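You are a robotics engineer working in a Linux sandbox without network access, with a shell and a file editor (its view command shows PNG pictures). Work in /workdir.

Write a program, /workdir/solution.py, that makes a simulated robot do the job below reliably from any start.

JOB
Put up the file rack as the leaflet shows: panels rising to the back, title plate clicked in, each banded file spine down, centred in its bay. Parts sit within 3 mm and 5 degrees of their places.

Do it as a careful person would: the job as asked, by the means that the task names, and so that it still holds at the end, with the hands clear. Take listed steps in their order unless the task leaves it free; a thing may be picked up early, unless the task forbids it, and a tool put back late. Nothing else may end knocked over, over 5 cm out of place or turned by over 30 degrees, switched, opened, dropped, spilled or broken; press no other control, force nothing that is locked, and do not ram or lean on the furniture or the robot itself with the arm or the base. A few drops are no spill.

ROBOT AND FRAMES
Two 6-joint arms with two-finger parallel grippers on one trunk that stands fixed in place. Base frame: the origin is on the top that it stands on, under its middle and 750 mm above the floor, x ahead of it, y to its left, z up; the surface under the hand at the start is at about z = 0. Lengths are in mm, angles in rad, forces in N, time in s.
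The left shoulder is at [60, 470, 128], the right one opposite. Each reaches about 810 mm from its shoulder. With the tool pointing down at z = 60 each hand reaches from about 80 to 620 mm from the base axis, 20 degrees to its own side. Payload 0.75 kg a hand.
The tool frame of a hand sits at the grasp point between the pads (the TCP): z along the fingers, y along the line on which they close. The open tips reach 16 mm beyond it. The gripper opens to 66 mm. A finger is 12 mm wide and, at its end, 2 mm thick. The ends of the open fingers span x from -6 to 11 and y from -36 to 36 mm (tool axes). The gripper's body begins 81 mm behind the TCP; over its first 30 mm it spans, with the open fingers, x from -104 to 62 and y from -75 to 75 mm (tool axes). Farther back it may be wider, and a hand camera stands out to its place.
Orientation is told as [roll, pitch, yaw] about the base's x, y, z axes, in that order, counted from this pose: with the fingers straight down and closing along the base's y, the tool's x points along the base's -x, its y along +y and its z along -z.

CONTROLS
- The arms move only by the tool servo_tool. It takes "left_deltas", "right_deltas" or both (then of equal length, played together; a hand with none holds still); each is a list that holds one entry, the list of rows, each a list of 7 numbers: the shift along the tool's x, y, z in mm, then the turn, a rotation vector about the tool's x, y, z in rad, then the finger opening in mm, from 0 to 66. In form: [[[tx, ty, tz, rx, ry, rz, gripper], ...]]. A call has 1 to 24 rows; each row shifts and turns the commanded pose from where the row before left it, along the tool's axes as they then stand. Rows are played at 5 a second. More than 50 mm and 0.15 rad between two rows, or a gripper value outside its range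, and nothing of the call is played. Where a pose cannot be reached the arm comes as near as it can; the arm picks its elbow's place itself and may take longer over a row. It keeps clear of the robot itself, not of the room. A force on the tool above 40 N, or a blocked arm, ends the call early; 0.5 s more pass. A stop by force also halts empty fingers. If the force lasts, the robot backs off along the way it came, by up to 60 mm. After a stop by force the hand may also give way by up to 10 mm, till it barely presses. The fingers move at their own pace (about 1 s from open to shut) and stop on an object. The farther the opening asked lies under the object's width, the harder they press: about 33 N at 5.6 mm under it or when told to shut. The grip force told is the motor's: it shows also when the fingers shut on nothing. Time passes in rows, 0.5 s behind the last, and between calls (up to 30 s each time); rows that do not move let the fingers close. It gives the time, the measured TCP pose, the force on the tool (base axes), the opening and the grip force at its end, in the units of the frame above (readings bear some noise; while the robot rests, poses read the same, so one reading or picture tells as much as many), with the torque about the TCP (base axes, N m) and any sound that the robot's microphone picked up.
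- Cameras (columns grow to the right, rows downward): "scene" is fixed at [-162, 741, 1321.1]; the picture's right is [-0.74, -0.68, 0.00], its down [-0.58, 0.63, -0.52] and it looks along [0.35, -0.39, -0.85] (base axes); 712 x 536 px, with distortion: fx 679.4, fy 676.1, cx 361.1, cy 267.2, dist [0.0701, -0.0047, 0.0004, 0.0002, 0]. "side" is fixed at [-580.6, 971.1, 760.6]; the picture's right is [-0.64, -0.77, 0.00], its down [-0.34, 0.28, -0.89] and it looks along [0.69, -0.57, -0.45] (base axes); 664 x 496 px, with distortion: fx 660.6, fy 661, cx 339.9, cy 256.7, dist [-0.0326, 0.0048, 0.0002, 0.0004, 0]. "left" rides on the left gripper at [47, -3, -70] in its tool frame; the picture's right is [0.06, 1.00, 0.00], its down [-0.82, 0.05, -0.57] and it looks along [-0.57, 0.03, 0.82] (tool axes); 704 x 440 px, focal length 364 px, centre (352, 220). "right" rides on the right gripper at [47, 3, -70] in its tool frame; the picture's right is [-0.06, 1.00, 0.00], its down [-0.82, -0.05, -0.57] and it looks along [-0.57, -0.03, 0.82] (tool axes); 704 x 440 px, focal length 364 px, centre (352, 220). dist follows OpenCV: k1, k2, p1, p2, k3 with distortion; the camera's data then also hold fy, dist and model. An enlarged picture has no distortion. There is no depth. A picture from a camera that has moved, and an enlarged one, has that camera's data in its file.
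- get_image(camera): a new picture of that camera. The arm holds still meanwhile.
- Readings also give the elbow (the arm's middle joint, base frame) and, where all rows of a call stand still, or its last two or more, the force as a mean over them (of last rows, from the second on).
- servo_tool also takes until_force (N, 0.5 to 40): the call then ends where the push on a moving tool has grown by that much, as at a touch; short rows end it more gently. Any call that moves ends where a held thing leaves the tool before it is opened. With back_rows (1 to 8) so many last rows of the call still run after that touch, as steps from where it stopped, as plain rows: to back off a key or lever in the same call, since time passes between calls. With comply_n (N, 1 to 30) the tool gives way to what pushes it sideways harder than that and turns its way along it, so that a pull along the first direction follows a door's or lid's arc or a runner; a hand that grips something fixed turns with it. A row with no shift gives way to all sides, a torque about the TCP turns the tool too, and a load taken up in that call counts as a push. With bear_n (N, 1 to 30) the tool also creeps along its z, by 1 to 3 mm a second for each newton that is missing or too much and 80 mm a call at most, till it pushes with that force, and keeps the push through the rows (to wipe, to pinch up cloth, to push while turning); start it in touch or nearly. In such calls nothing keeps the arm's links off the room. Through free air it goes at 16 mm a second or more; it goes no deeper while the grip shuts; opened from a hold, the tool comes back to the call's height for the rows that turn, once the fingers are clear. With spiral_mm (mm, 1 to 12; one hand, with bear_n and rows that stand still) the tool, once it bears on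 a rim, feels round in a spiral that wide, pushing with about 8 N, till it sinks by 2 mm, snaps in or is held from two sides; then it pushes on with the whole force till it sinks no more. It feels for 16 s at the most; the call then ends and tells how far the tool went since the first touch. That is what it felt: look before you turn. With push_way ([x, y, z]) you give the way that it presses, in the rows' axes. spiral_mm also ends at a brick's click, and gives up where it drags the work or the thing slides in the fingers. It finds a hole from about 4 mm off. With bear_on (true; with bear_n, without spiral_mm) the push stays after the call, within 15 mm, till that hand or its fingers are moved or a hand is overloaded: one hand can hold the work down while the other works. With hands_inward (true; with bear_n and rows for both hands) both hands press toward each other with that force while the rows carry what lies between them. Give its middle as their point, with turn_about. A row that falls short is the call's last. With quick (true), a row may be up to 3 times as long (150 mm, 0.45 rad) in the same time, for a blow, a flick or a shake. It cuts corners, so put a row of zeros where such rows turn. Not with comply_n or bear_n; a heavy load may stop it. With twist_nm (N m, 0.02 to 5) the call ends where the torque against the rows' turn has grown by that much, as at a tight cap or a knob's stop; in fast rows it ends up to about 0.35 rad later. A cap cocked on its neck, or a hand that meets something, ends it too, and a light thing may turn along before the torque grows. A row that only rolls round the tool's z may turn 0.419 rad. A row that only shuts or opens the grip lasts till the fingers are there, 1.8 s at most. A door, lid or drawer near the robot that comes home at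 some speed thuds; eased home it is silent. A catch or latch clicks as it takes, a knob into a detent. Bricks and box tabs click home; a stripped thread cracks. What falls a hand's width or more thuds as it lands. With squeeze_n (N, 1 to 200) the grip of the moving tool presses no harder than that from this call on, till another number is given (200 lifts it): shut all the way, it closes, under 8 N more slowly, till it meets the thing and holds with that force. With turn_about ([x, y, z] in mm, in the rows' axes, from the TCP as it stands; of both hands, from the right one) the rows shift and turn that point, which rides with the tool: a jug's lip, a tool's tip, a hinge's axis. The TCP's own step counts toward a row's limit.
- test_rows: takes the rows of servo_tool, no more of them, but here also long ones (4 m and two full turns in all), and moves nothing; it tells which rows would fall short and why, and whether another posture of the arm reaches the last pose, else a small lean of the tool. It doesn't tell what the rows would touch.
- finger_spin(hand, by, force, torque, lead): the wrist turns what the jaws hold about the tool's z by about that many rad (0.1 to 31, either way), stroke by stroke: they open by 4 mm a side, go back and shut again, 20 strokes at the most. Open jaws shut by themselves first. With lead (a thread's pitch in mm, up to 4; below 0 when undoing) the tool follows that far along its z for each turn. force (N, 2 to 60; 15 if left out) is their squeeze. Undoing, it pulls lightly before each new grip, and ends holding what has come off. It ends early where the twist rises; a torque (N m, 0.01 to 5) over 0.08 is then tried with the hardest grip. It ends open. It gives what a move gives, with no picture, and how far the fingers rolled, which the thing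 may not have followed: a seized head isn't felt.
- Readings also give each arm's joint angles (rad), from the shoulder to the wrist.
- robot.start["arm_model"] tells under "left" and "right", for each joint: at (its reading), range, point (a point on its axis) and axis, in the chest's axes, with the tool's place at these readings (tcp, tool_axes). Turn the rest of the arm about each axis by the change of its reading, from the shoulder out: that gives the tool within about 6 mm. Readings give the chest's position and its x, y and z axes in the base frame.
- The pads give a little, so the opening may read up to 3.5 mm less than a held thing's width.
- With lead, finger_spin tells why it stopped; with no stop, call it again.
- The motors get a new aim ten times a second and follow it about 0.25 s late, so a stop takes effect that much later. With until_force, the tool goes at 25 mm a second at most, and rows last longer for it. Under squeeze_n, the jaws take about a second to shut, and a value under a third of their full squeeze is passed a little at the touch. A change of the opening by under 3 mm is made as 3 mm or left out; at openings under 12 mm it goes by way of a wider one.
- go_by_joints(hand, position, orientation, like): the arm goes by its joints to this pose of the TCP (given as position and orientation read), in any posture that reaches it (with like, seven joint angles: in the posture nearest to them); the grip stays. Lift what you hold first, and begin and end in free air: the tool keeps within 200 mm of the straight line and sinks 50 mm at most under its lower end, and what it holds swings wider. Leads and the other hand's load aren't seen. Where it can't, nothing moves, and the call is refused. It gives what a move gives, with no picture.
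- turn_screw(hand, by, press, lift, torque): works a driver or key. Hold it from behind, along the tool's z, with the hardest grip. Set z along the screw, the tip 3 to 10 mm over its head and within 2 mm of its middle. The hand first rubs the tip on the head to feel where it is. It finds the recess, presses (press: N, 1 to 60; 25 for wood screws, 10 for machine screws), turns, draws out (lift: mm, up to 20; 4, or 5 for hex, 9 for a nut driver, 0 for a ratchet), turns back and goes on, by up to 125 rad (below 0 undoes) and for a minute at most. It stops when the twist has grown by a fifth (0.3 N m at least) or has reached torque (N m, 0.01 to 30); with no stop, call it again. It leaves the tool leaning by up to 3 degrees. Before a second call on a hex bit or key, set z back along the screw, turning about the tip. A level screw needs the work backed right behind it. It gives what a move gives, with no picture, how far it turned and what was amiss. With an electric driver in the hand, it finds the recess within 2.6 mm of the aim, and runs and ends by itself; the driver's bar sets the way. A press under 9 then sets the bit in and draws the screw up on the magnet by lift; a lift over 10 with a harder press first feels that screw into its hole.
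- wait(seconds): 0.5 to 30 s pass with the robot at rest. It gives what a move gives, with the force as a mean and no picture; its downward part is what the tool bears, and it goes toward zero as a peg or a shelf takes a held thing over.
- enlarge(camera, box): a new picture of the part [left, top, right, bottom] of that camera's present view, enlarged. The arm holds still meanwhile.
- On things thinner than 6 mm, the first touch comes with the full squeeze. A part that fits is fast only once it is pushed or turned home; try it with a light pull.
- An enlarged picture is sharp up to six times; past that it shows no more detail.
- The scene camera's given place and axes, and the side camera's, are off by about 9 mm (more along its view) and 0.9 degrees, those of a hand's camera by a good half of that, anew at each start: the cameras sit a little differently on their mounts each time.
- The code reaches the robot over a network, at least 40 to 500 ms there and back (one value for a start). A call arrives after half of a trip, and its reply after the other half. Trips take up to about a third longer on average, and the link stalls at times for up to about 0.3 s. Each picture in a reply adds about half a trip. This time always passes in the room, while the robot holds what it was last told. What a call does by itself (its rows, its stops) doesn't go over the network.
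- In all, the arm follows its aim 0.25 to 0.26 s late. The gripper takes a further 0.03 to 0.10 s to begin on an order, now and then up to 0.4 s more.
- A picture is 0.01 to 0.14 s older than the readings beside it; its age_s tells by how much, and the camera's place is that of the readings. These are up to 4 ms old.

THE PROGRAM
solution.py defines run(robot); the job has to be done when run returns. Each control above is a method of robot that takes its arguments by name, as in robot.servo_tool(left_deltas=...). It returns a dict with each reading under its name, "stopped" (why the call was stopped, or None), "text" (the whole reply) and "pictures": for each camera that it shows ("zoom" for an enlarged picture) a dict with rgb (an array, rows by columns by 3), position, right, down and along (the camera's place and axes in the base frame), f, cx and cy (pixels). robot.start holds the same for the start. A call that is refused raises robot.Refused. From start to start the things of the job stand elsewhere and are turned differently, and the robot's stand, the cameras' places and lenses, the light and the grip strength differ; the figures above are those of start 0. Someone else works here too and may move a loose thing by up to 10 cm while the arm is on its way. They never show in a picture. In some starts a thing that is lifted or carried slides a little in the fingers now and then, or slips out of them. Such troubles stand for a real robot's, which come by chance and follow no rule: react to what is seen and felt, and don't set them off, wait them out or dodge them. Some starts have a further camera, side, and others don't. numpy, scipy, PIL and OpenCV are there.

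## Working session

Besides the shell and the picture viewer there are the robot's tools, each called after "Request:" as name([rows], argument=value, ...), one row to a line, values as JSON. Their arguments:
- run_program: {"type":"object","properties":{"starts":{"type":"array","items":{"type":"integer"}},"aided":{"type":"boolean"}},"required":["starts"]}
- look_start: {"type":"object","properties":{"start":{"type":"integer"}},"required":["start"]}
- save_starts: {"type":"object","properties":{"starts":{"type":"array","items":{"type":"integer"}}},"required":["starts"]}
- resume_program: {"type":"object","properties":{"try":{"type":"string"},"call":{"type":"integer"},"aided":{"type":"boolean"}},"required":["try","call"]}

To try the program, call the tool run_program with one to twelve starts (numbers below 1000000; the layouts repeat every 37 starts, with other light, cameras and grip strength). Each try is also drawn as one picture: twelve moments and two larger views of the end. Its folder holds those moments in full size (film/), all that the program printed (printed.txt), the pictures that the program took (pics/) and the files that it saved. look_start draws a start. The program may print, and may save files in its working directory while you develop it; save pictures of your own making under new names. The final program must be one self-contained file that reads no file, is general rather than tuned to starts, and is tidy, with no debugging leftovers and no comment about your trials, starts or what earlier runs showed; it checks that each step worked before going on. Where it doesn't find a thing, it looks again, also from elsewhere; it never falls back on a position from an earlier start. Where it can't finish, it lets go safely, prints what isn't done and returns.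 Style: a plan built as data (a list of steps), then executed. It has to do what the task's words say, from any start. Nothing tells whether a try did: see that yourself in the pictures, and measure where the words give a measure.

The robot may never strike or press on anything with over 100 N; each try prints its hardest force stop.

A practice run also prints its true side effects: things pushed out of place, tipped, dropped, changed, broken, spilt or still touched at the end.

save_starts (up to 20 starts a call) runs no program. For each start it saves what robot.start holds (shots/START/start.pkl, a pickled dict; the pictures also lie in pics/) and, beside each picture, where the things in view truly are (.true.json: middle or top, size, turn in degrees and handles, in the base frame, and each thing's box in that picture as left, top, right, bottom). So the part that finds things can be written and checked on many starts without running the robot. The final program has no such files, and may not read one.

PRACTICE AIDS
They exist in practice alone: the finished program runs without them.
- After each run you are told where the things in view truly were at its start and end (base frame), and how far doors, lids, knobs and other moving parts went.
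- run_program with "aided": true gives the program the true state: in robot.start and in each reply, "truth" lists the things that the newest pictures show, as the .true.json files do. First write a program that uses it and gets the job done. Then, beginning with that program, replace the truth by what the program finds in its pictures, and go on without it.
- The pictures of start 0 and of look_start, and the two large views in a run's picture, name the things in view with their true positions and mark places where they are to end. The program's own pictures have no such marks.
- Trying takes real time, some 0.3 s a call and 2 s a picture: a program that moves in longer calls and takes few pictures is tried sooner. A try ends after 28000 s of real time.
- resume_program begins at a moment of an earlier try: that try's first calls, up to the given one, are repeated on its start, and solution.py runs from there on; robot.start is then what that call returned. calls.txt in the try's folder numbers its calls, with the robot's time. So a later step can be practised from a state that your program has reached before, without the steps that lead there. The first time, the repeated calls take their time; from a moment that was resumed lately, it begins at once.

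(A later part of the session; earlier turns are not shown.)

```bash
cd /workdir; cat src/a_geom.py src/a_solid.py src/b_arm.py
```

```text
import re
from contextlib import suppress
from copy import copy
from functools import lru_cache, partial
from itertools import islice, permutations, product
from math import dist

import cv2
import numpy as np
from numpy.linalg import norm
from scipy.ndimage import gaussian_filter1d
from scipy.optimize import least_squares, minimize
from scipy.spatial import ConvexHull
from scipy.spatial.distance import cdist
from scipy.spatial.transform import Rotation

DEG = np.pi / 180


# ---------------------------------------------------------------- rigid poses

def shift(x=0.0, y=0.0, z=0.0):
    T = np.eye(4)
    T[:3, 3] = x, y, z
    return T


def turn(axis, angle):
    """A turn about the axis "x", "y" or "z"."""
    i, j = {"x": (1, 2), "y": (2, 0), "z": (0, 1)}[axis]
    T = np.eye(4)
    T[i, i] = T[j, j] = np.cos(angle)
    T[j, i] = np.sin(angle)
    T[i, j] = -T[j, i]
    return T


def to_pose(v):
    """The pose for a shift v[:3] and a rotation vector v[3:]."""
    T = shift(*v[:3])
    T[:3, :3] = cv2.Rodrigues(np.array(v[3:6], float))[0]
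    return T


def to_vector(T):
    return np.r_[T[:3, 3], Rotation.from_matrix(T[:3, :3]).as_rotvec()]


def inv(T):
    U = np.eye(4)
    U[:3, :3] = T[:3, :3].T
    U[:3, 3] = -T[:3, :3].T @ T[:3, 3]
    return U


def apply(T, points):
    return np.asarray(points, float) @ T[:3, :3].T + T[:3, 3]


def blend(A, B, s):
    """The pose at the fraction s of the straight way from A to B."""
    return A @ to_pose(s * to_vector(inv(A) @ B))


def way_length(A, B):
    """The way from one pose to another in mm; a turn counts with a lever of 330 mm."""
    step = to_vector(inv(A) @ B)
    return max(norm(step[:3]), 330 * norm(step[3:]))


def step_counts(poses, step):
    return [int(way_length(A, B) / step) + 1 for A, B in zip(poses, poses[1:])]


def spreads(mm, degrees):
    return np.r_[[mm] * 3, [degrees * DEG] * 3]


def flat_pose(x, y, yaw):
    return shift(x, y) @ turn("z", yaw)


def yaw_of(T):
    return np.arctan2(T[1, 0], T[0, 0])


DOWN = np.diag([-1.0, 1.0, -1.0, 1.0])


def tool_pose(position, yaw=0.0, pitch=0.0):
    """Fingers down, turned by yaw; a positive pitch makes the camera look more steeply down."""
    return shift(*position) @ turn("z", yaw) @ turn("y", pitch) @ DOWN


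class Trouble(Exception):
    """A step did not work."""



# ---------------------------------------------------------------- shapes

class Solid:
    """A convex body that may be in the way of a hand or of a line of sight."""

    def __init__(self, corners):
        corners = np.array(corners, float)
        hull = ConvexHull(corners)
        self.planes = np.unique(hull.equations.round(5), axis=0)
        pairs = {tuple(sorted(pair)) for a, b, c in hull.simplices for pair in ((a, b), (b, c), (a, c))}
        lines = [np.linspace(corners[a], corners[b], min(int(dist(corners[a], corners[b]) / 25) + 2, 16))
                 for a, b in pairs]
        self.points = np.unique(np.vstack(lines).round(3), axis=0)
        self.centre = corners.mean(0)
        self.radius = norm(corners - self.centre, axis=1).max()

    def heights(self, points):
        return points @ self.planes[:, :3].T + self.planes[:, 3]

    def distance(self, points):
        return self.heights(points).max(-1)

    def hides(self, points, eye, grow=-0.3):
        a, b = self.heights(points) - grow, self.heights(eye) - grow
        cut = a / np.where(abs(a - b) > 1e-9, a - b, 1e-9)
        enter = np.where(a > 0, np.where(b > 0, 2, cut), 0).max(-1)
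        leave = np.where(b > 0, np.where(a > 0, -1, cut), 1).min(-1)
        return enter < leave


def corners(xs, ys, zs):
    return list(product(xs, ys, zs))


def box(xs, ys, zs):
    return Solid(corners(xs, ys, zs))


def clearances(movers, others, enough):
    """The least distance between two lists of (pose, solid), for each of the movers' many poses."""
    least = np.full(len(movers[0][0]), float(enough))
    for pose, b in others:
        into = np.linalg.inv(pose)
        for poses, a in movers:
            T = into @ poses
            near = b.distance(T[:, :3, :3] @ a.centre + T[:, :3, 3]) < a.radius + least
            if near.any():
                R, t = T[near, :3, :3], T[near, None, :3, 3]
                least[near] = np.min([least[near], b.distance(a.points @ R.transpose(0, 2, 1) + t).min(1),
                                      a.distance((b.points - t) @ R).min(1)], axis=0)
    return least


@lru_cache(maxsize=None)
def fingers(gap):
    return [Solid(corners((-5, 10), (s * gap / 2, s * (gap / 2 + 4)), (16,))
                  + corners((-30, 26), (s * gap / 2, s * (gap / 2 + 34)), (-70,))) for s in (-1, 1)]


HAND_BODY = [box((-104, 62), (-38, 38), (-125, -81)), box((-35, 62), (-75, 75), (-125, -81)),
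             box((-35, 45), (-38, 38), (-225, -125))]
FOREARM = box((-35, 35), (-35, 35), (-40, 300))
UPPER_ARM = Solid(corners((-95, -25), (-40, 40), (-300,)) + corners((-90, 35), (-40, 40), (35,)))
PEDESTAL = box((-80, 80), (-80, 80), (-128, 45))
MAST = [box((-50, 50), (-50, 50), (0, 50)),
        Solid(corners((-25, 25), (-25, 25), (50,)) + corners((-220, -170), (-25, 25), (700,)))]


def edge(a, b, outward, sign=0, step=6.0):
    """Samples along an edge: point, direction, outward direction, and +1 if outside is brighter."""
    a, b = np.array(a, float), np.array(b, float)
    count = max(1, round(norm(b - a) / step))
    points = a + (b - a) * ((np.arange(count) + 0.5) / count)[:, None]
    return np.c_[points, np.tile(np.r_[(b - a) / norm(b - a), outward, sign], (count, 1))]


def rectangle(x, z, half_x, half_y, sign=0, step=6.0):
    """The edges of a level rectangle."""
    return np.vstack(
        [edge((x + s * half_x, 1 - half_y, z), (x + s * half_x, half_y - 1, z), (s, 0, 0), sign, step)
         for s in (-1, 1)]
        + [edge((x + 2 - half_x, s * half_y, z), (x + half_x - 2, s * half_y, z), (0, s, 0), sign, min(step, half_x / 3))
           for s in (-1, 1)])


def moved(T, edges):
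    return np.c_[apply(T, edges[:, :3]), edges[:, 3:6] @ T[:3, :3].T, edges[:, 6:9] @ T[:3, :3].T, edges[:, 9]]

# ---------------------------------------------------------------- the arms

class Arm:
    """One arm: its kinematics, its reading errors and moves that allow for joint friction.

    Joint angles are counted so that both arms look alike. True angles are the
    read ones plus `offset`; all poses given to or by this class are true ones.
    """

    UPPER, CRANK, FORE, HAND = 300.15, 59.57, 300.05, 199.83
    LOW = np.array([-3.0, -1.78, 0.3, -3.0, 0.12, -3.0])
    HIGH = np.array([3.0, 1.19, 3.05, 3.0, 2.16, 3.0])
    MIRROR = np.array([-1, 1, 1, -1, 1, -1])
    SIGHT = np.array([-np.sin(28 * DEG), 0, np.cos(28 * DEG)])
    # Weights of the terms of `lag_terms` (first sag, then friction), and how far they may be off.
    LAG = np.array([-4, 17, 5.5, 6.5, 1, 9, 2.3, 2.2, 6.6, 8.5, 6.9, 1.7, 3.3, 2.3]) * 1e-3
    LAG_SPREAD = np.array([2, 2, 2, 2, 2, 2, 1, 0.4, 1.5, 1.2, 1, 0.4, 0.7, 0.5]) * 1e-3

    def __init__(self, robot, side):
        start = robot.start
        self.robot, self.side = robot, side
        self.shoulder = np.round(np.add(start["arm_model"][side]["point"][1], start["chest position"]))
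        self.offset = np.zeros(6)
        self.load = self.in_hand = None
        self.clicked = False
        self.read(start)
        self.opening = float(np.clip(self.gap, 0, 66))
        self.mount = self.told_mount = inv(self.pose) @ camera_pose(start["pictures"][side])
        self.lag = self.LAG.copy()
        self.aim = self.command(self.angles, np.zeros(6))
        self.doubt = np.diag(np.r_[spreads(2, 0.3), self.LAG_SPREAD] ** 2)

    def frames(self, q):
        """Poses of the upper arm and the forearm, both at the elbow, and of the tool."""
        upper = shift(*self.shoulder) @ turn("z", q[0]) @ turn("y", q[1]) @ shift(self.CRANK, 0, self.UPPER)
        fore = upper @ turn("y", q[2])
        return upper, fore, (fore @ shift(z=self.FORE) @ turn("z", q[3]) @ turn("y", q[4]) @ turn("z", q[5])
                             @ shift(z=self.HAND))

    def solids(self, path=None):
        """The links and the hand as (pose, solid): as they stand, or with one pose for each step of a path."""
        upper, fore, tool = (self.frames(self.angles + self.offset) if path is None
                             else np.array([self.frames(q) for q in path]).swapaxes(0, 1))
        gap = round(self.load.thickness if self.load else self.opening)
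        return [(upper, UPPER_ARM), (fore, FOREARM)] + [(tool, solid) for solid in HAND_BODY + fingers(gap)]

    def fk(self, q):
        return self.frames(q)[2]

    def ik(self, T):
        """Joint angles for a tool pose. Beyond reach the elbow's angle falls below its limit."""
        w = T[:3, 3] - self.HAND * T[:3, 2] - self.shoulder
        upper, crank = np.hypot(self.UPPER, self.CRANK), np.arctan2(self.CRANK, self.UPPER)
        cosine = (w @ w - upper ** 2 - self.FORE ** 2) / (2 * upper * self.FORE)
        bend = np.arccos(np.clip(cosine, -1, 1))
        q0 = np.arctan2(w[1], w[0])
        q1 = (np.arctan2(np.hypot(w[0], w[1]), w[2]) - crank
              - np.arctan2(self.FORE * np.sin(bend), upper + self.FORE * np.cos(bend)))
        q2 = bend + crank
        R = (turn("z", q0) @ turn("y", q1 + q2))[:3, :3].T @ T[:3, :3]
        return np.array([q0, q1, q2 - max(0.0, cosine - 1), np.arctan2(R[1, 2], R[0, 2]),
                         np.arccos(np.clip(R[2, 2], -1, 1)), np.arctan2(R[2, 1], -R[2, 0])])

    def slack(self, q):
        """How far true joint angles stay inside their ranges (negative: outside)."""
        return np.minimum(q - self.offset - self.LOW, self.HIGH - q + self.offset)

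    def reaches(self, T, margin=0.04):
        return self.slack(self.ik(T)).min() > margin

    def read(self, reply):
        """Take in a reply: the coarse joint readings are refined by the finer tool position."""
        self.reply = reply
        q = np.delete(reply[self.side + "_joint angles"], 2) * (1 if self.side == "right" else self.MIRROR)
        here = self.fk(q)[:3, 3]
        J = np.array([self.fk(q + d)[:3, 3] - here for d in np.eye(6) * 1e-4]).T / 1e-4
        self.angles = q + J.T @ np.linalg.solve(J @ J.T + 1e4 * np.eye(3), reply[self.side + "_position"] - here)
        self.gap = reply[self.side + "_finger_gap"]
        self.force = np.array(reply[self.side + "_force"], float)
        self.clicked |= bool(re.search(r"heard:.*(snap|click)", reply["text"]))
        if self.load:
            self.load.pose = self.pose @ self.in_hand

    @property
    def pose(self):
        return self.fk(self.angles + self.offset)

    def lag_terms(self, q, ways):
        """The terms by which joints come to rest off their command, having moved in these directions."""
        _, fore, tool = self.frames(q)
        elbow, wrist, tcp = ((point - self.shoulder) @ [np.cos(q[0]), np.sin(q[0]), 0] / 300
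                             for point in (fore[:3, 3], tool[:3, 3] - self.HAND * tool[:3, 2], tool[:3, 3]))
        droop = np.cross(tool[:3, 2], [0, 0, -1]) @ (fore @ turn("z", q[3]))[:3, :3]
        terms = np.zeros((6, len(self.LAG)))
        terms[[1, 1, 1, 2, 2, 3, 4], range(7)] = 1, wrist, tcp - wrist, 1, wrist - elbow, droop[2], droop[1]
        terms[[0, 1, 1, 2, 3, 4, 5], range(7, 14)] = -ways[[0, 1, 1, 2, 3, 4, 5]] * [1, 1, wrist, 1, 1, 1, 1]
        return terms

    def command(self, q, ways):
        return self.fk(q - self.lag_terms(q, ways) @ self.lag)

    def blur(self, mm, degrees):
        """Grow less sure of the pose that the controller aims at."""
        self.doubt[:6, :6] += np.diag(spreads(mm, degrees) ** 2)

    def learn(self, ways, trusted):
        """A Kalman filter's update of the controller's aim and the lag's weights, after a free move."""
        q, terms = self.ik(self.aim), self.lag_terms(self.angles, ways)
        J = np.array([self.ik(self.aim @ to_pose(d)) - q for d in np.eye(6) * 1e-5]).T / 1e-5
        noise = J * spreads(0.3, 0.11) ** 2 @ J.T + np.diag(np.where(trusted, 1e-3, 0.02) ** 2)
        H = np.c_[J, terms]
        gain = self.doubt @ H.T @ np.linalg.inv(H @ self.doubt @ H.T + noise)
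        step = gain @ (self.angles - q - terms @ self.lag)
        self.aim, self.lag = self.aim @ to_pose(step[:6]), self.lag + step[6:]
        self.doubt = self.doubt - gain @ H @ self.doubt

    def send(self, aims, **options):
        """Play commanded poses, one a row."""
        rows = [[*map(float, to_vector(inv(a) @ b)), float(self.opening)] for a, b in zip([self.aim, *aims], aims)]
        try:
            self.read(self.robot.servo_tool(**{self.side + "_deltas": [rows]}, **options))
        except self.robot.Refused as refusal:
            raise Trouble(f"a move of the {self.side} arm was refused: {refusal}") from None
        back, carry = inv(aims[-1]) @ self.aim, np.eye(len(self.doubt))
        carry[:3, :3] = carry[3:6, 3:6] = back[:3, :3]
        carry[:3, 3:6] = np.cross(back[:3, 3], back[:3, :3], axis=0)
        self.doubt = carry @ self.doubt @ carry.T
        far = np.sqrt(way_length(self.aim, aims[-1]) / 300)
        self.blur(0.2 + far * (1.0 if self.load else 0.4), 0.04 + far * (0.15 if self.load else 0.05))
        self.aim = aims[-1]
        if self.reply["stopped"] or "out of reach" in self.reply["text"]:
            self.aim = self.fk(self.angles)
            self.blur(6, 1)
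            raise Trouble(f"the {self.side} arm was stopped: {self.reply['stopped'] or 'no way there'}")

    def drive(self, path, free=True, **options):
        """Go through read joint angles, each joint led by as much as it will lag."""
        path = np.vstack([self.angles, path])
        ways = np.clip(np.diff(path, axis=0) / 6e-4, -1, 1)
        aims = [self.aim]
        for aim in map(self.command, [*path, path[-1]], [ways[0], *ways, ways[-1]]):
            last, parts = aims[-1], int(way_length(aims[-1], aim) / 48) + 1
            aims += [blend(last, aim, (k + 1) / parts) for k in range(parts)]
        for k in range(1, len(aims), 24):
            self.send(aims[k:k + 24], **options)
        DRIVES.append((self.side, path, self.angles.copy(), free))  # DEV
        if free:
            self.learn(ways[-1], (ways[-1] * (path[-1] - path[-5:])).max(0) > 0.002)

    def route(self, poses, counts=None, about=np.eye(4)):
        """Closely spaced true joint angles through the poses; the frame `about` moves on straight lines."""
        path, back = [self.ik(poses[0])], inv(about)
        for A, B, count in zip(poses, poses[1:], counts or step_counts(poses, 15)):
            step = to_vector(inv(A @ about) @ B @ about)
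            path += [self.ik(A @ about @ to_pose(step * (k + 1) / count) @ back) for k in range(count)]

    def follow(self, path, pace=40.0, free=True, **options):
        """Move along a route by about `pace` mm a row at most, easing in and out of each call."""
        if self.slack(path[1:]).min() < -0.03:
            raise Trouble(f"the {self.side} arm cannot reach {np.round(self.fk(path[-1])[:3, 3])}")
        poses = [self.fk(q) for q in path]
        marks = np.cumsum([0] + [max(way_length(a, b), 250 * abs(p - q).max(), 1e-3)
                                 for a, b, p, q in zip(poses, poses[1:], path, path[1:])])
        calls = int(marks[-1] / (15 * pace)) + 1
        for call in range(calls):
            for rows in range(1, 21):
                eased = np.cumsum(np.minimum(np.minimum(np.arange(1, rows + 1), np.arange(rows, 0, -1)), 4))
                if eased[-1] * pace / 4 >= marks[-1] / calls:
                    break
            where = (call + eased / eased[-1]) / calls * marks[-1]
            self.drive(np.array([np.interp(where, marks, joint) for joint in path.T]).T - self.offset,
                       free, **options)

    def miss(self, T):
        """How far the tool is from a pose, in mm; a degree counts as 2 mm."""
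        step = to_vector(inv(self.pose) @ T)
        return max(norm(step[:3]), 2 * norm(step[3:]) / DEG)

    def go(self, *poses, pace=40.0, within=None, free=True, **options):
        """Go through the poses, then close in on the last one until it is met within so many mm."""
        self.follow(self.route([self.pose, *poses]), pace, free, **options)
        for _ in range(4):
            if within is None or self.miss(poses[-1]) < within:
                break
            self.follow(self.route([self.pose, poses[-1]]), pace)

    def feel(self, poses):
        """Go through a few poses in touch with something, one a row."""
        self.drive([self.ik(T) - self.offset for T in poses], free=False)

    def grip(self, opening):
        self.opening = opening
        self.send([self.aim] * 2)

    def gaze(self, eye, target, yaw):
        """The tool pose at which the camera, from `eye`, sees the target between the fingers."""
        way = np.subtract(target, eye) / norm(np.subtract(target, eye))
        across = [-np.sin(yaw), np.cos(yaw), 0]
        T = np.eye(4)
        T[:3, :3] = Rotation.align_vectors([way, across], [self.SIGHT, [0, 1, 0]], [np.inf, 1])[0].as_matrix()
        T[:3, 3] = eye - T[:3, :3] @ self.mount[:3, 3]
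        return T

    def take(self, thing, in_hand):
        """Note that the hand now bears a thing, or with None, that it no longer does."""
        change = (thing.weight if thing else 0) - (self.load.weight if self.load else 0)
        self.load, self.in_hand = thing, in_hand
        self.aim = shift(z=-0.7 * change) @ self.aim
        self.blur(0.4 * abs(change), 0.08 * abs(change))
```

```bash
cd /workdir; cat src/c_view.py src/d_things.py
```

```text
# ---------------------------------------------------------------- pictures

def camera_pose(picture):
    U, _, V = np.linalg.svd(np.c_[picture["right"], picture["down"], picture["along"]])
    T = shift(*picture["position"])
    T[:3, :3] = U @ V
    return T


def sample(image, uv):
    """Image values at a two-dimensional array of pixels."""
    uv = np.clip(uv, -1e4, 1e4).astype(np.float32)
    return cv2.remap(image, uv[..., 0], uv[..., 1], cv2.INTER_LINEAR, borderMode=cv2.BORDER_REPLICATE)


class View:
    """A picture from a hand's camera, with the joint angles at which it was taken."""

    def __init__(self, picture, arm, others=()):
        self.rgb = np.asarray(picture["rgb"], np.uint8)
        self.f, self.centre = picture["f"], np.array([picture["cx"], picture["cy"]]) - 0.5
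        self.size = np.array(self.rgb.shape[1::-1])
        self.arm, self.gap, self.others = arm, round(arm.gap), list(others)
        self.angles, self.error = arm.ik(camera_pose(picture) @ inv(arm.told_mount)), np.eye(4)
        self.free = self.beside_fingers()

    @property
    def pose(self):
        return self.arm.fk(self.angles + self.arm.offset) @ self.arm.mount @ self.error

    def project(self, points):
        """Pixels of points that are given in the camera's frame."""
        return self.f * points[..., :2] / np.maximum(points[..., 2:], 1.0) + self.centre

    def beside_fingers(self):
        """The pixels that the hand's own fingers leave free."""
        mask = np.zeros(self.size[::-1], np.uint8)
        mask[3:-3, 3:-3] = 1
        for finger in fingers(self.gap):
            points = apply(inv(self.arm.mount), finger.points)
            hull = cv2.convexHull(self.project(points[points[:, 2] > 15]).astype(np.int32))
            cv2.fillConvexPoly(mask, hull, 0)
            cv2.polylines(mask, [hull], True, 0, int(0.09 * self.f))
        return mask

    def index(self, uv):
        u, v = (np.clip(uv[..., k] + 0.5, 0, self.size[k] - 1).astype(np.int32) for k in (0, 1))
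        return v, u

    def sees(self, points, solids):
        """Which points of the room are in the picture and not behind one of the (pose, solid) pairs."""
        camera = self.pose
        seen = self.free[self.index(self.project(apply(inv(camera), points)))] > 0
        for pose, solid in [*solids, *self.others]:
            seen &= ~solid.hides(apply(inv(pose), points), apply(inv(pose), camera[:3, 3]))
        return seen

    @lru_cache(maxsize=5)
    def crests(self):
        """How clearly each pixel lies on an edge: 16 ways of growing brighter, then 8 of any change."""
        gy, gx = np.gradient(cv2.GaussianBlur(np.log(self.rgb + np.float32(18)), (0, 0), 1.1), axis=(0, 1))
        mx, my, xx, xy, yy = (g.mean(2) for g in (gx, gy, gx * gx, gx * gy, gy * gy))
        maps = []
        for k in range(24):
            c, s = np.float32([np.cos(k * np.pi / 8), np.sin(k * np.pi / 8)])
            across = np.sqrt(abs(c * c * xx + 2 * c * s * xy + s * s * yy)) if k > 15 else c * mx + s * my
            r = np.maximum(across - 2 * np.sqrt(abs(s * s * xx - 2 * c * s * xy + c * c * yy)) - 0.003, 0)
            step = np.array([round(1.3 * float(s)), round(1.3 * float(c))])
            crest = (across >= np.roll(across, step, (0, 1))) & (across >= np.roll(across, -step, (0, 1)))
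            maps.append((255 * crest * r / (r + 0.008)).astype(np.uint8))
        return maps

    @lru_cache(maxsize=8)
    def edge_maps(self, spread):
        """The same for an edge within `spread` pixels."""
        disc = cv2.getStructuringElement(cv2.MORPH_ELLIPSE, (2 * spread + 1,) * 2)
        maps = np.array([cv2.GaussianBlur(cv2.dilate(m, disc), (0, 0), 0.3 + 0.4 * spread) for m in self.crests()])
        maps[:, self.free == 0] = 40 + 12 * min(spread, 5)
        return maps

    def scores(self, edges, poses, tolerance):
        """How well the edge samples match the picture at each of many poses, from 0 to 1."""
        poses = (inv(self.pose) @ poses).astype(np.float32)
        points, along, outward = (np.einsum("nij,mj->nmi", poses[:, :3, :3], edges[:, k:k + 3].astype(np.float32),
                                            optimize=True) for k in (0, 3, 6))
        points += poses[:, None, :3, 3]
        normal = np.cross(points, along)
        normal *= np.sign((normal * outward).sum(-1, keepdims=True))
        way = np.round(np.arctan2(normal[..., 1], normal[..., 0]) * 8 / np.pi).astype(int)
        way = np.where(edges[:, 9] != 0, (way + 8 * (edges[:, 9] < 0)) % 16, 16 + way % 8)
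        spread = int(np.clip(round(tolerance * self.f / max(np.median(points[..., 2]), 150)), 1, 14))
        return self.edge_maps(spread)[(way, *self.index(self.project(points)))].mean(1) / 255

    def find_edges(self, edges, reach):
        """Search across each edge sample (camera frame): the pixels found, the normals, which count."""
        uv = self.project(edges[:, :3])
        normal = np.cross(edges[:, :3], edges[:, 3:6])
        normal = normal[:, :2] * np.sign((normal * edges[:, 6:9]).sum(1, keepdims=True) + 1e-9)
        normal /= norm(normal, axis=1, keepdims=True) + 1e-9
        s = np.arange(-np.ceil(reach) - 3, np.ceil(reach) + 3.01, 0.5)
        line, along = uv[:, None] + normal[:, None] * s[:, None], normal[:, None, ::-1] * [-1, 1]
        shades = self.rgb + np.float32(18)
        profile = np.mean([sample(shades, line + k * along) for k in (-2, -1, 0, 1, 2)], axis=0)
        slope = 2 * gaussian_filter1d(profile / profile.mean(1, keepdims=True), 1.6, axis=1, order=1)
        strength = np.where(edges[:, 9:] != 0, edges[:, 9:] * slope.mean(2), np.sqrt((slope ** 2).mean(2)))
        crest = (strength >= np.roll(strength, 1, 1)) & (strength >= np.roll(strength, -1, 1)) & (strength > 0.008)
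        worth = (crest * np.sqrt(abs(strength)) * np.exp(-(s / reach) ** 2))[:, 6:-6]
        i, best = np.arange(len(uv)), 6 + worth.argmax(1)
        before, peak, after = strength[i, best - 1], strength[i, best], strength[i, best + 1]
        found = s[best] + 0.25 * np.clip((before - after) / np.minimum(before - 2 * peak + after, -1e-9), -1, 1)
        return uv + normal * found[:, None], normal, worth.max(1) > 0


def distinct(found, score, apart, count):
    """The best few rows of a search that differ from each other by more than `apart` somewhere."""
    kept = []
    for k in range(len(found)):
        if len(kept) < count and all((abs(found[k] - found[j]) > apart).any() for j in kept):
            kept.append(k)
    return found[kept], score[kept]


def search(sights, place, spans, steps, keep=60):
    """Scan a grid of parameters, narrowing in on those whose pose `place(x)` matches best.

    A sight is a view with the edge samples to look for. Gives parameters and scores, best first.
    """
    steps = np.array(steps, float)
    found = np.array(list(product(*(np.arange(-round(span / step), round(span / step) + 1) * step
                                    for span, step in zip(spans, steps)))))
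    around = np.array(list(product(*((-1, 0, 1) if span else (0,) for span in spans))))
    while True:
        samples = max(len(edges) for _, edges in sights) * len(found)
        thin = max(1, int(samples / 2e6))
        score = np.concatenate([np.mean([view.scores(edges[::thin], place(part), 0.6 * steps[0])
                                         for view, edges in sights], axis=0)
                                for part in np.array_split(found, samples // thin // 250000 + 1)])
        order = np.argsort(-score)
        if steps[0] <= 1:
            return found[order], score[order]
        steps /= 2
        best = found[order[:keep * (4 if steps[0] > 2 else 1)]]
        found = np.unique((best[:, None] + around * steps).reshape(-1, len(steps)).round(6), axis=0)


def fit(sights, poses, spreads, reaches=(4, 3, 2, 1.5), start=0.0):
    """Adjust parameters until the edge samples lie on the pictures' edges.

    `poses(x)` gives, for each sight, the samples' frame as seen from the camera; `spreads` tells
    how far each parameter may be from zero. Gives them, and for each sight the share that fits.
    """
    x, spreads = np.zeros(len(spreads)) + start, np.array(spreads, float)
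    for reach in reaches:
        now, nudged = poses(x), [poses(x + d) for d in np.diag(1e-4 * spreads)]
        rows, shares = [], []
        for k, (view, edges) in enumerate(sights):
            here = moved(now[k], edges)
            scale = max(1.0, 0.6 * view.f / np.median(here[:, 2]))
            found, normal, good = view.find_edges(here, reach * scale)
            errors = np.array([((view.project(apply(P[k], edges[:, :3])) - found) * normal).sum(1) / scale
                               for P in [now, *nudged]])
            rows.append(np.c_[errors[0], 1e4 * (errors[1:] - errors[0]).T,
                              np.full(len(edges), min(1.0, 60 / len(edges)))][good])
            shares.append(np.mean(good & (abs(errors[0]) < 1.0)))
        rows = np.vstack(rows)
        error, J, step = rows[:, 0], rows[:, 1:-1], np.zeros(len(x))
        for _ in range(5):
            weight = rows[:, -1] / (1 + ((error + J @ step) / (0.3 * reach)) ** 2) ** 2 / 0.6 ** 2
            step = -np.linalg.solve((J.T * weight) @ J + np.eye(len(x)), (J.T * weight) @ error + x / spreads)
        x += step * spreads
    return x, np.array(shares)


# ---------------------------------------------------------------- the things of the job

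BASE_TOP, TENON = 28.0, 22.3
SLOTS = (100.0, 60.0, 20.0, -20.0, -60.0)
TITLE_SLOT = -104.3
NO_EDGES = np.zeros((0, 10))


class Thing:
    """A rigid thing. Upright parts have x along their length and the origin under their middle."""

    def __init__(self, kind, solids, edges, length=0.0, height=0.0, thickness=0.0, weight=0.0,
                 name=None, colour=None):
        self.kind, self.name, self.colour, self.solids, self.edges = kind, name or kind, colour, solids, edges
        self.length, self.height, self.thickness, self.weight = length, height, thickness, weight
        self.across = np.eye(3)[1 if height else 2]
        self.support = self.local = self.home = self.source = self.stored = None

    @property
    def pose(self):
        if self.support is None or self.local is None:
            return self.local
        return None if self.support.pose is None else self.support.pose @ self.local

    @pose.setter
    def pose(self, T):
        self.local = inv(self.support.pose) @ T if self.support else T

    def rest_on(self, support):
        """From now on the thing moves with this support."""
        pose = self.pose
        self.support = support
        self.pose = pose

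    def clear_edges(self, eye):
        """The edge samples that stand apart as seen from a point: of a narrow rim, only the outer ones."""
        way = eye - self.edges[:, :3]
        way /= norm(way, axis=1, keepdims=True)
        outward = self.edges[:, 6:9]
        face, rim = outward * self.across, outward * (1 - self.across)
        face, rim = ((way * v).sum(1) / (norm(v, axis=1) + 1e-9) for v in (face, rim))
        return self.edges[(rim * face <= 0) | ((face > 0) & (rim * self.thickness > 3.5))]

    @property
    def corners(self):
        return apply(self.pose, corners(*np.c_[self.edges[:, :3].min(0), self.edges[:, :3].max(0)]))


def make_base():
    edges = [rectangle(x, BASE_TOP, 3.8, 60.8, 1) for x in SLOTS] + [rectangle(TITLE_SLOT, BASE_TOP, 3.9, 35.9, 1)]
    rim = plate_edges([(120, -120), (120, 120), (-120, 120), (-120, -120)], BASE_TOP, 8)
    edges.append(moved(shift(z=BASE_TOP / 2) @ turn("x", 90 * DEG), rim))
    return Thing("base", [box((-120, 120), (-120, 120), (0, BASE_TOP))], np.vstack(edges), thickness=BASE_TOP)


def plate_edges(outline, thickness, step):
    """The edges of both faces of a plate whose outline (x, z) runs anticlockwise."""
    edges = []
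    for (x0, z0), (x1, z1) in zip(outline, outline[1:] + outline[:1]):
        for y in (-thickness / 2, thickness / 2):
            edges.append(edge((x0, y, z0), (x1, y, z1), (z1 - z0, np.sign(y), x0 - x1), 0, step))
    return np.vstack(edges)


def make_panel(height, radius=25.0):
    arc = [(75 - radius + radius * np.cos(a), height - radius + radius * np.sin(a))
           for a in np.linspace(0, np.pi / 2, 7)]
    half = [(60, 0), (60, TENON), (75, TENON), *arc]
    outline = half + [(-x, z) for x, z in half[::-1]]
    solids = [Solid([(x, y, z) for x, z in outline[2:-2] for y in (-3, 3)]), box((-60, 60), (-3, 3), (0, TENON + 1))]
    return Thing("panel", solids, plate_edges(outline, 6, 6), 150, height, 6, height / 180, f"{height} mm panel")


def make_title():
    outline = [(35, 0), (35, 34), (-35, 34), (-35, 0)]
    ends = [edge((x, -3, 34), (x, 3, 34), (x, 0, 0), 0, 2) for x in (-35, 35)]
    return Thing("title", [box((-35, 35), (-3, 3), (0, 34))], np.vstack([plate_edges(outline, 6, 4), *ends]),
                 70, 34, 6, 0.5, "title plate")


def make_file(name, colour):
    edges = [plate_edges([(180, 0), (180, 235), (-180, 235), (-180, 0)], 18, 9)]
    for y in (-9, 9):
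        label = moved(shift(0, y, 194.7) @ turn("x", 90 * DEG), rectangle(0, 0, 50, 15, 0, 6))
        edges += [label + [0, 0, 0, 0, 0, 0, 0, np.sign(y), 0, 0]]
    return Thing("file", [box((-180, 180), (-9, 9), (0, 235))], np.vstack(edges), 360, 235, 18, 4.5,
                 f"{name} file", colour)


def make_stand():
    walls = [box((-130, 130), (y - 13, y + 13), (0, 50)) for y in (-54, 0, 54)]
    walls += [box((-130, 130), (s * 93, s * 105), (0, 50)) for s in (-1, 1)]
    return Thing("stand", walls, NO_EDGES)


def make_holder():
    return Thing("holder", [box((-120, 120), (-105, 105), (0, 20))], rectangle(0, 20, 120, 105, 0, 9))


def on_desk(centre):
    """Poses for rows of (dy, dx, yaw): `centre` shifted along its own level axes and turned about the upright."""
    def place(rows):
        poses = np.tile(np.eye(4), (len(rows), 1, 1))
        poses[:, :3, :3] = Rotation.from_rotvec(rows[:, 2:3] * [0, 0, 1]).as_matrix() @ centre[:3, :3]
        poses[:, :3, 3] = centre[:3, 3] + rows[:, 1::-1] @ turn("z", yaw_of(centre))[:3, :2].T
        return poses
    return place


def astray(pose, height):
    """Poses for rows of (along, up, aside, lean, tilt): an upright part that has shifted, whose top
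    lies so much farther aside than its foot, and that is tilted in its plane about its top."""
    def place(rows):
        along, up, aside, lean, tilt = rows.T
        poses = np.tile(np.eye(4), (len(rows), 1, 1))
        poses[:, :3, :3] = Rotation.from_rotvec(np.c_[-lean / height, tilt, 0 * tilt]).as_matrix()
        poses[:, :3, 3] = np.c_[along, aside + lean, up + height] - height * poses[:, :3, 2]
        return pose @ poses
    return place


def centred(in_hand):
    """A flat thing's pose in the hand, put square and midway between the pads."""
    y, z = [0, np.sign(in_hand[1, 1]), 0], in_hand[:3, 2] * [1, 0, 1] / norm(in_hand[::2, 2])
    T = shift(in_hand[0, 3], 0, in_hand[2, 3])
    T[:3, :3] = np.c_[np.cross(y, z), y, z]
    return T
```

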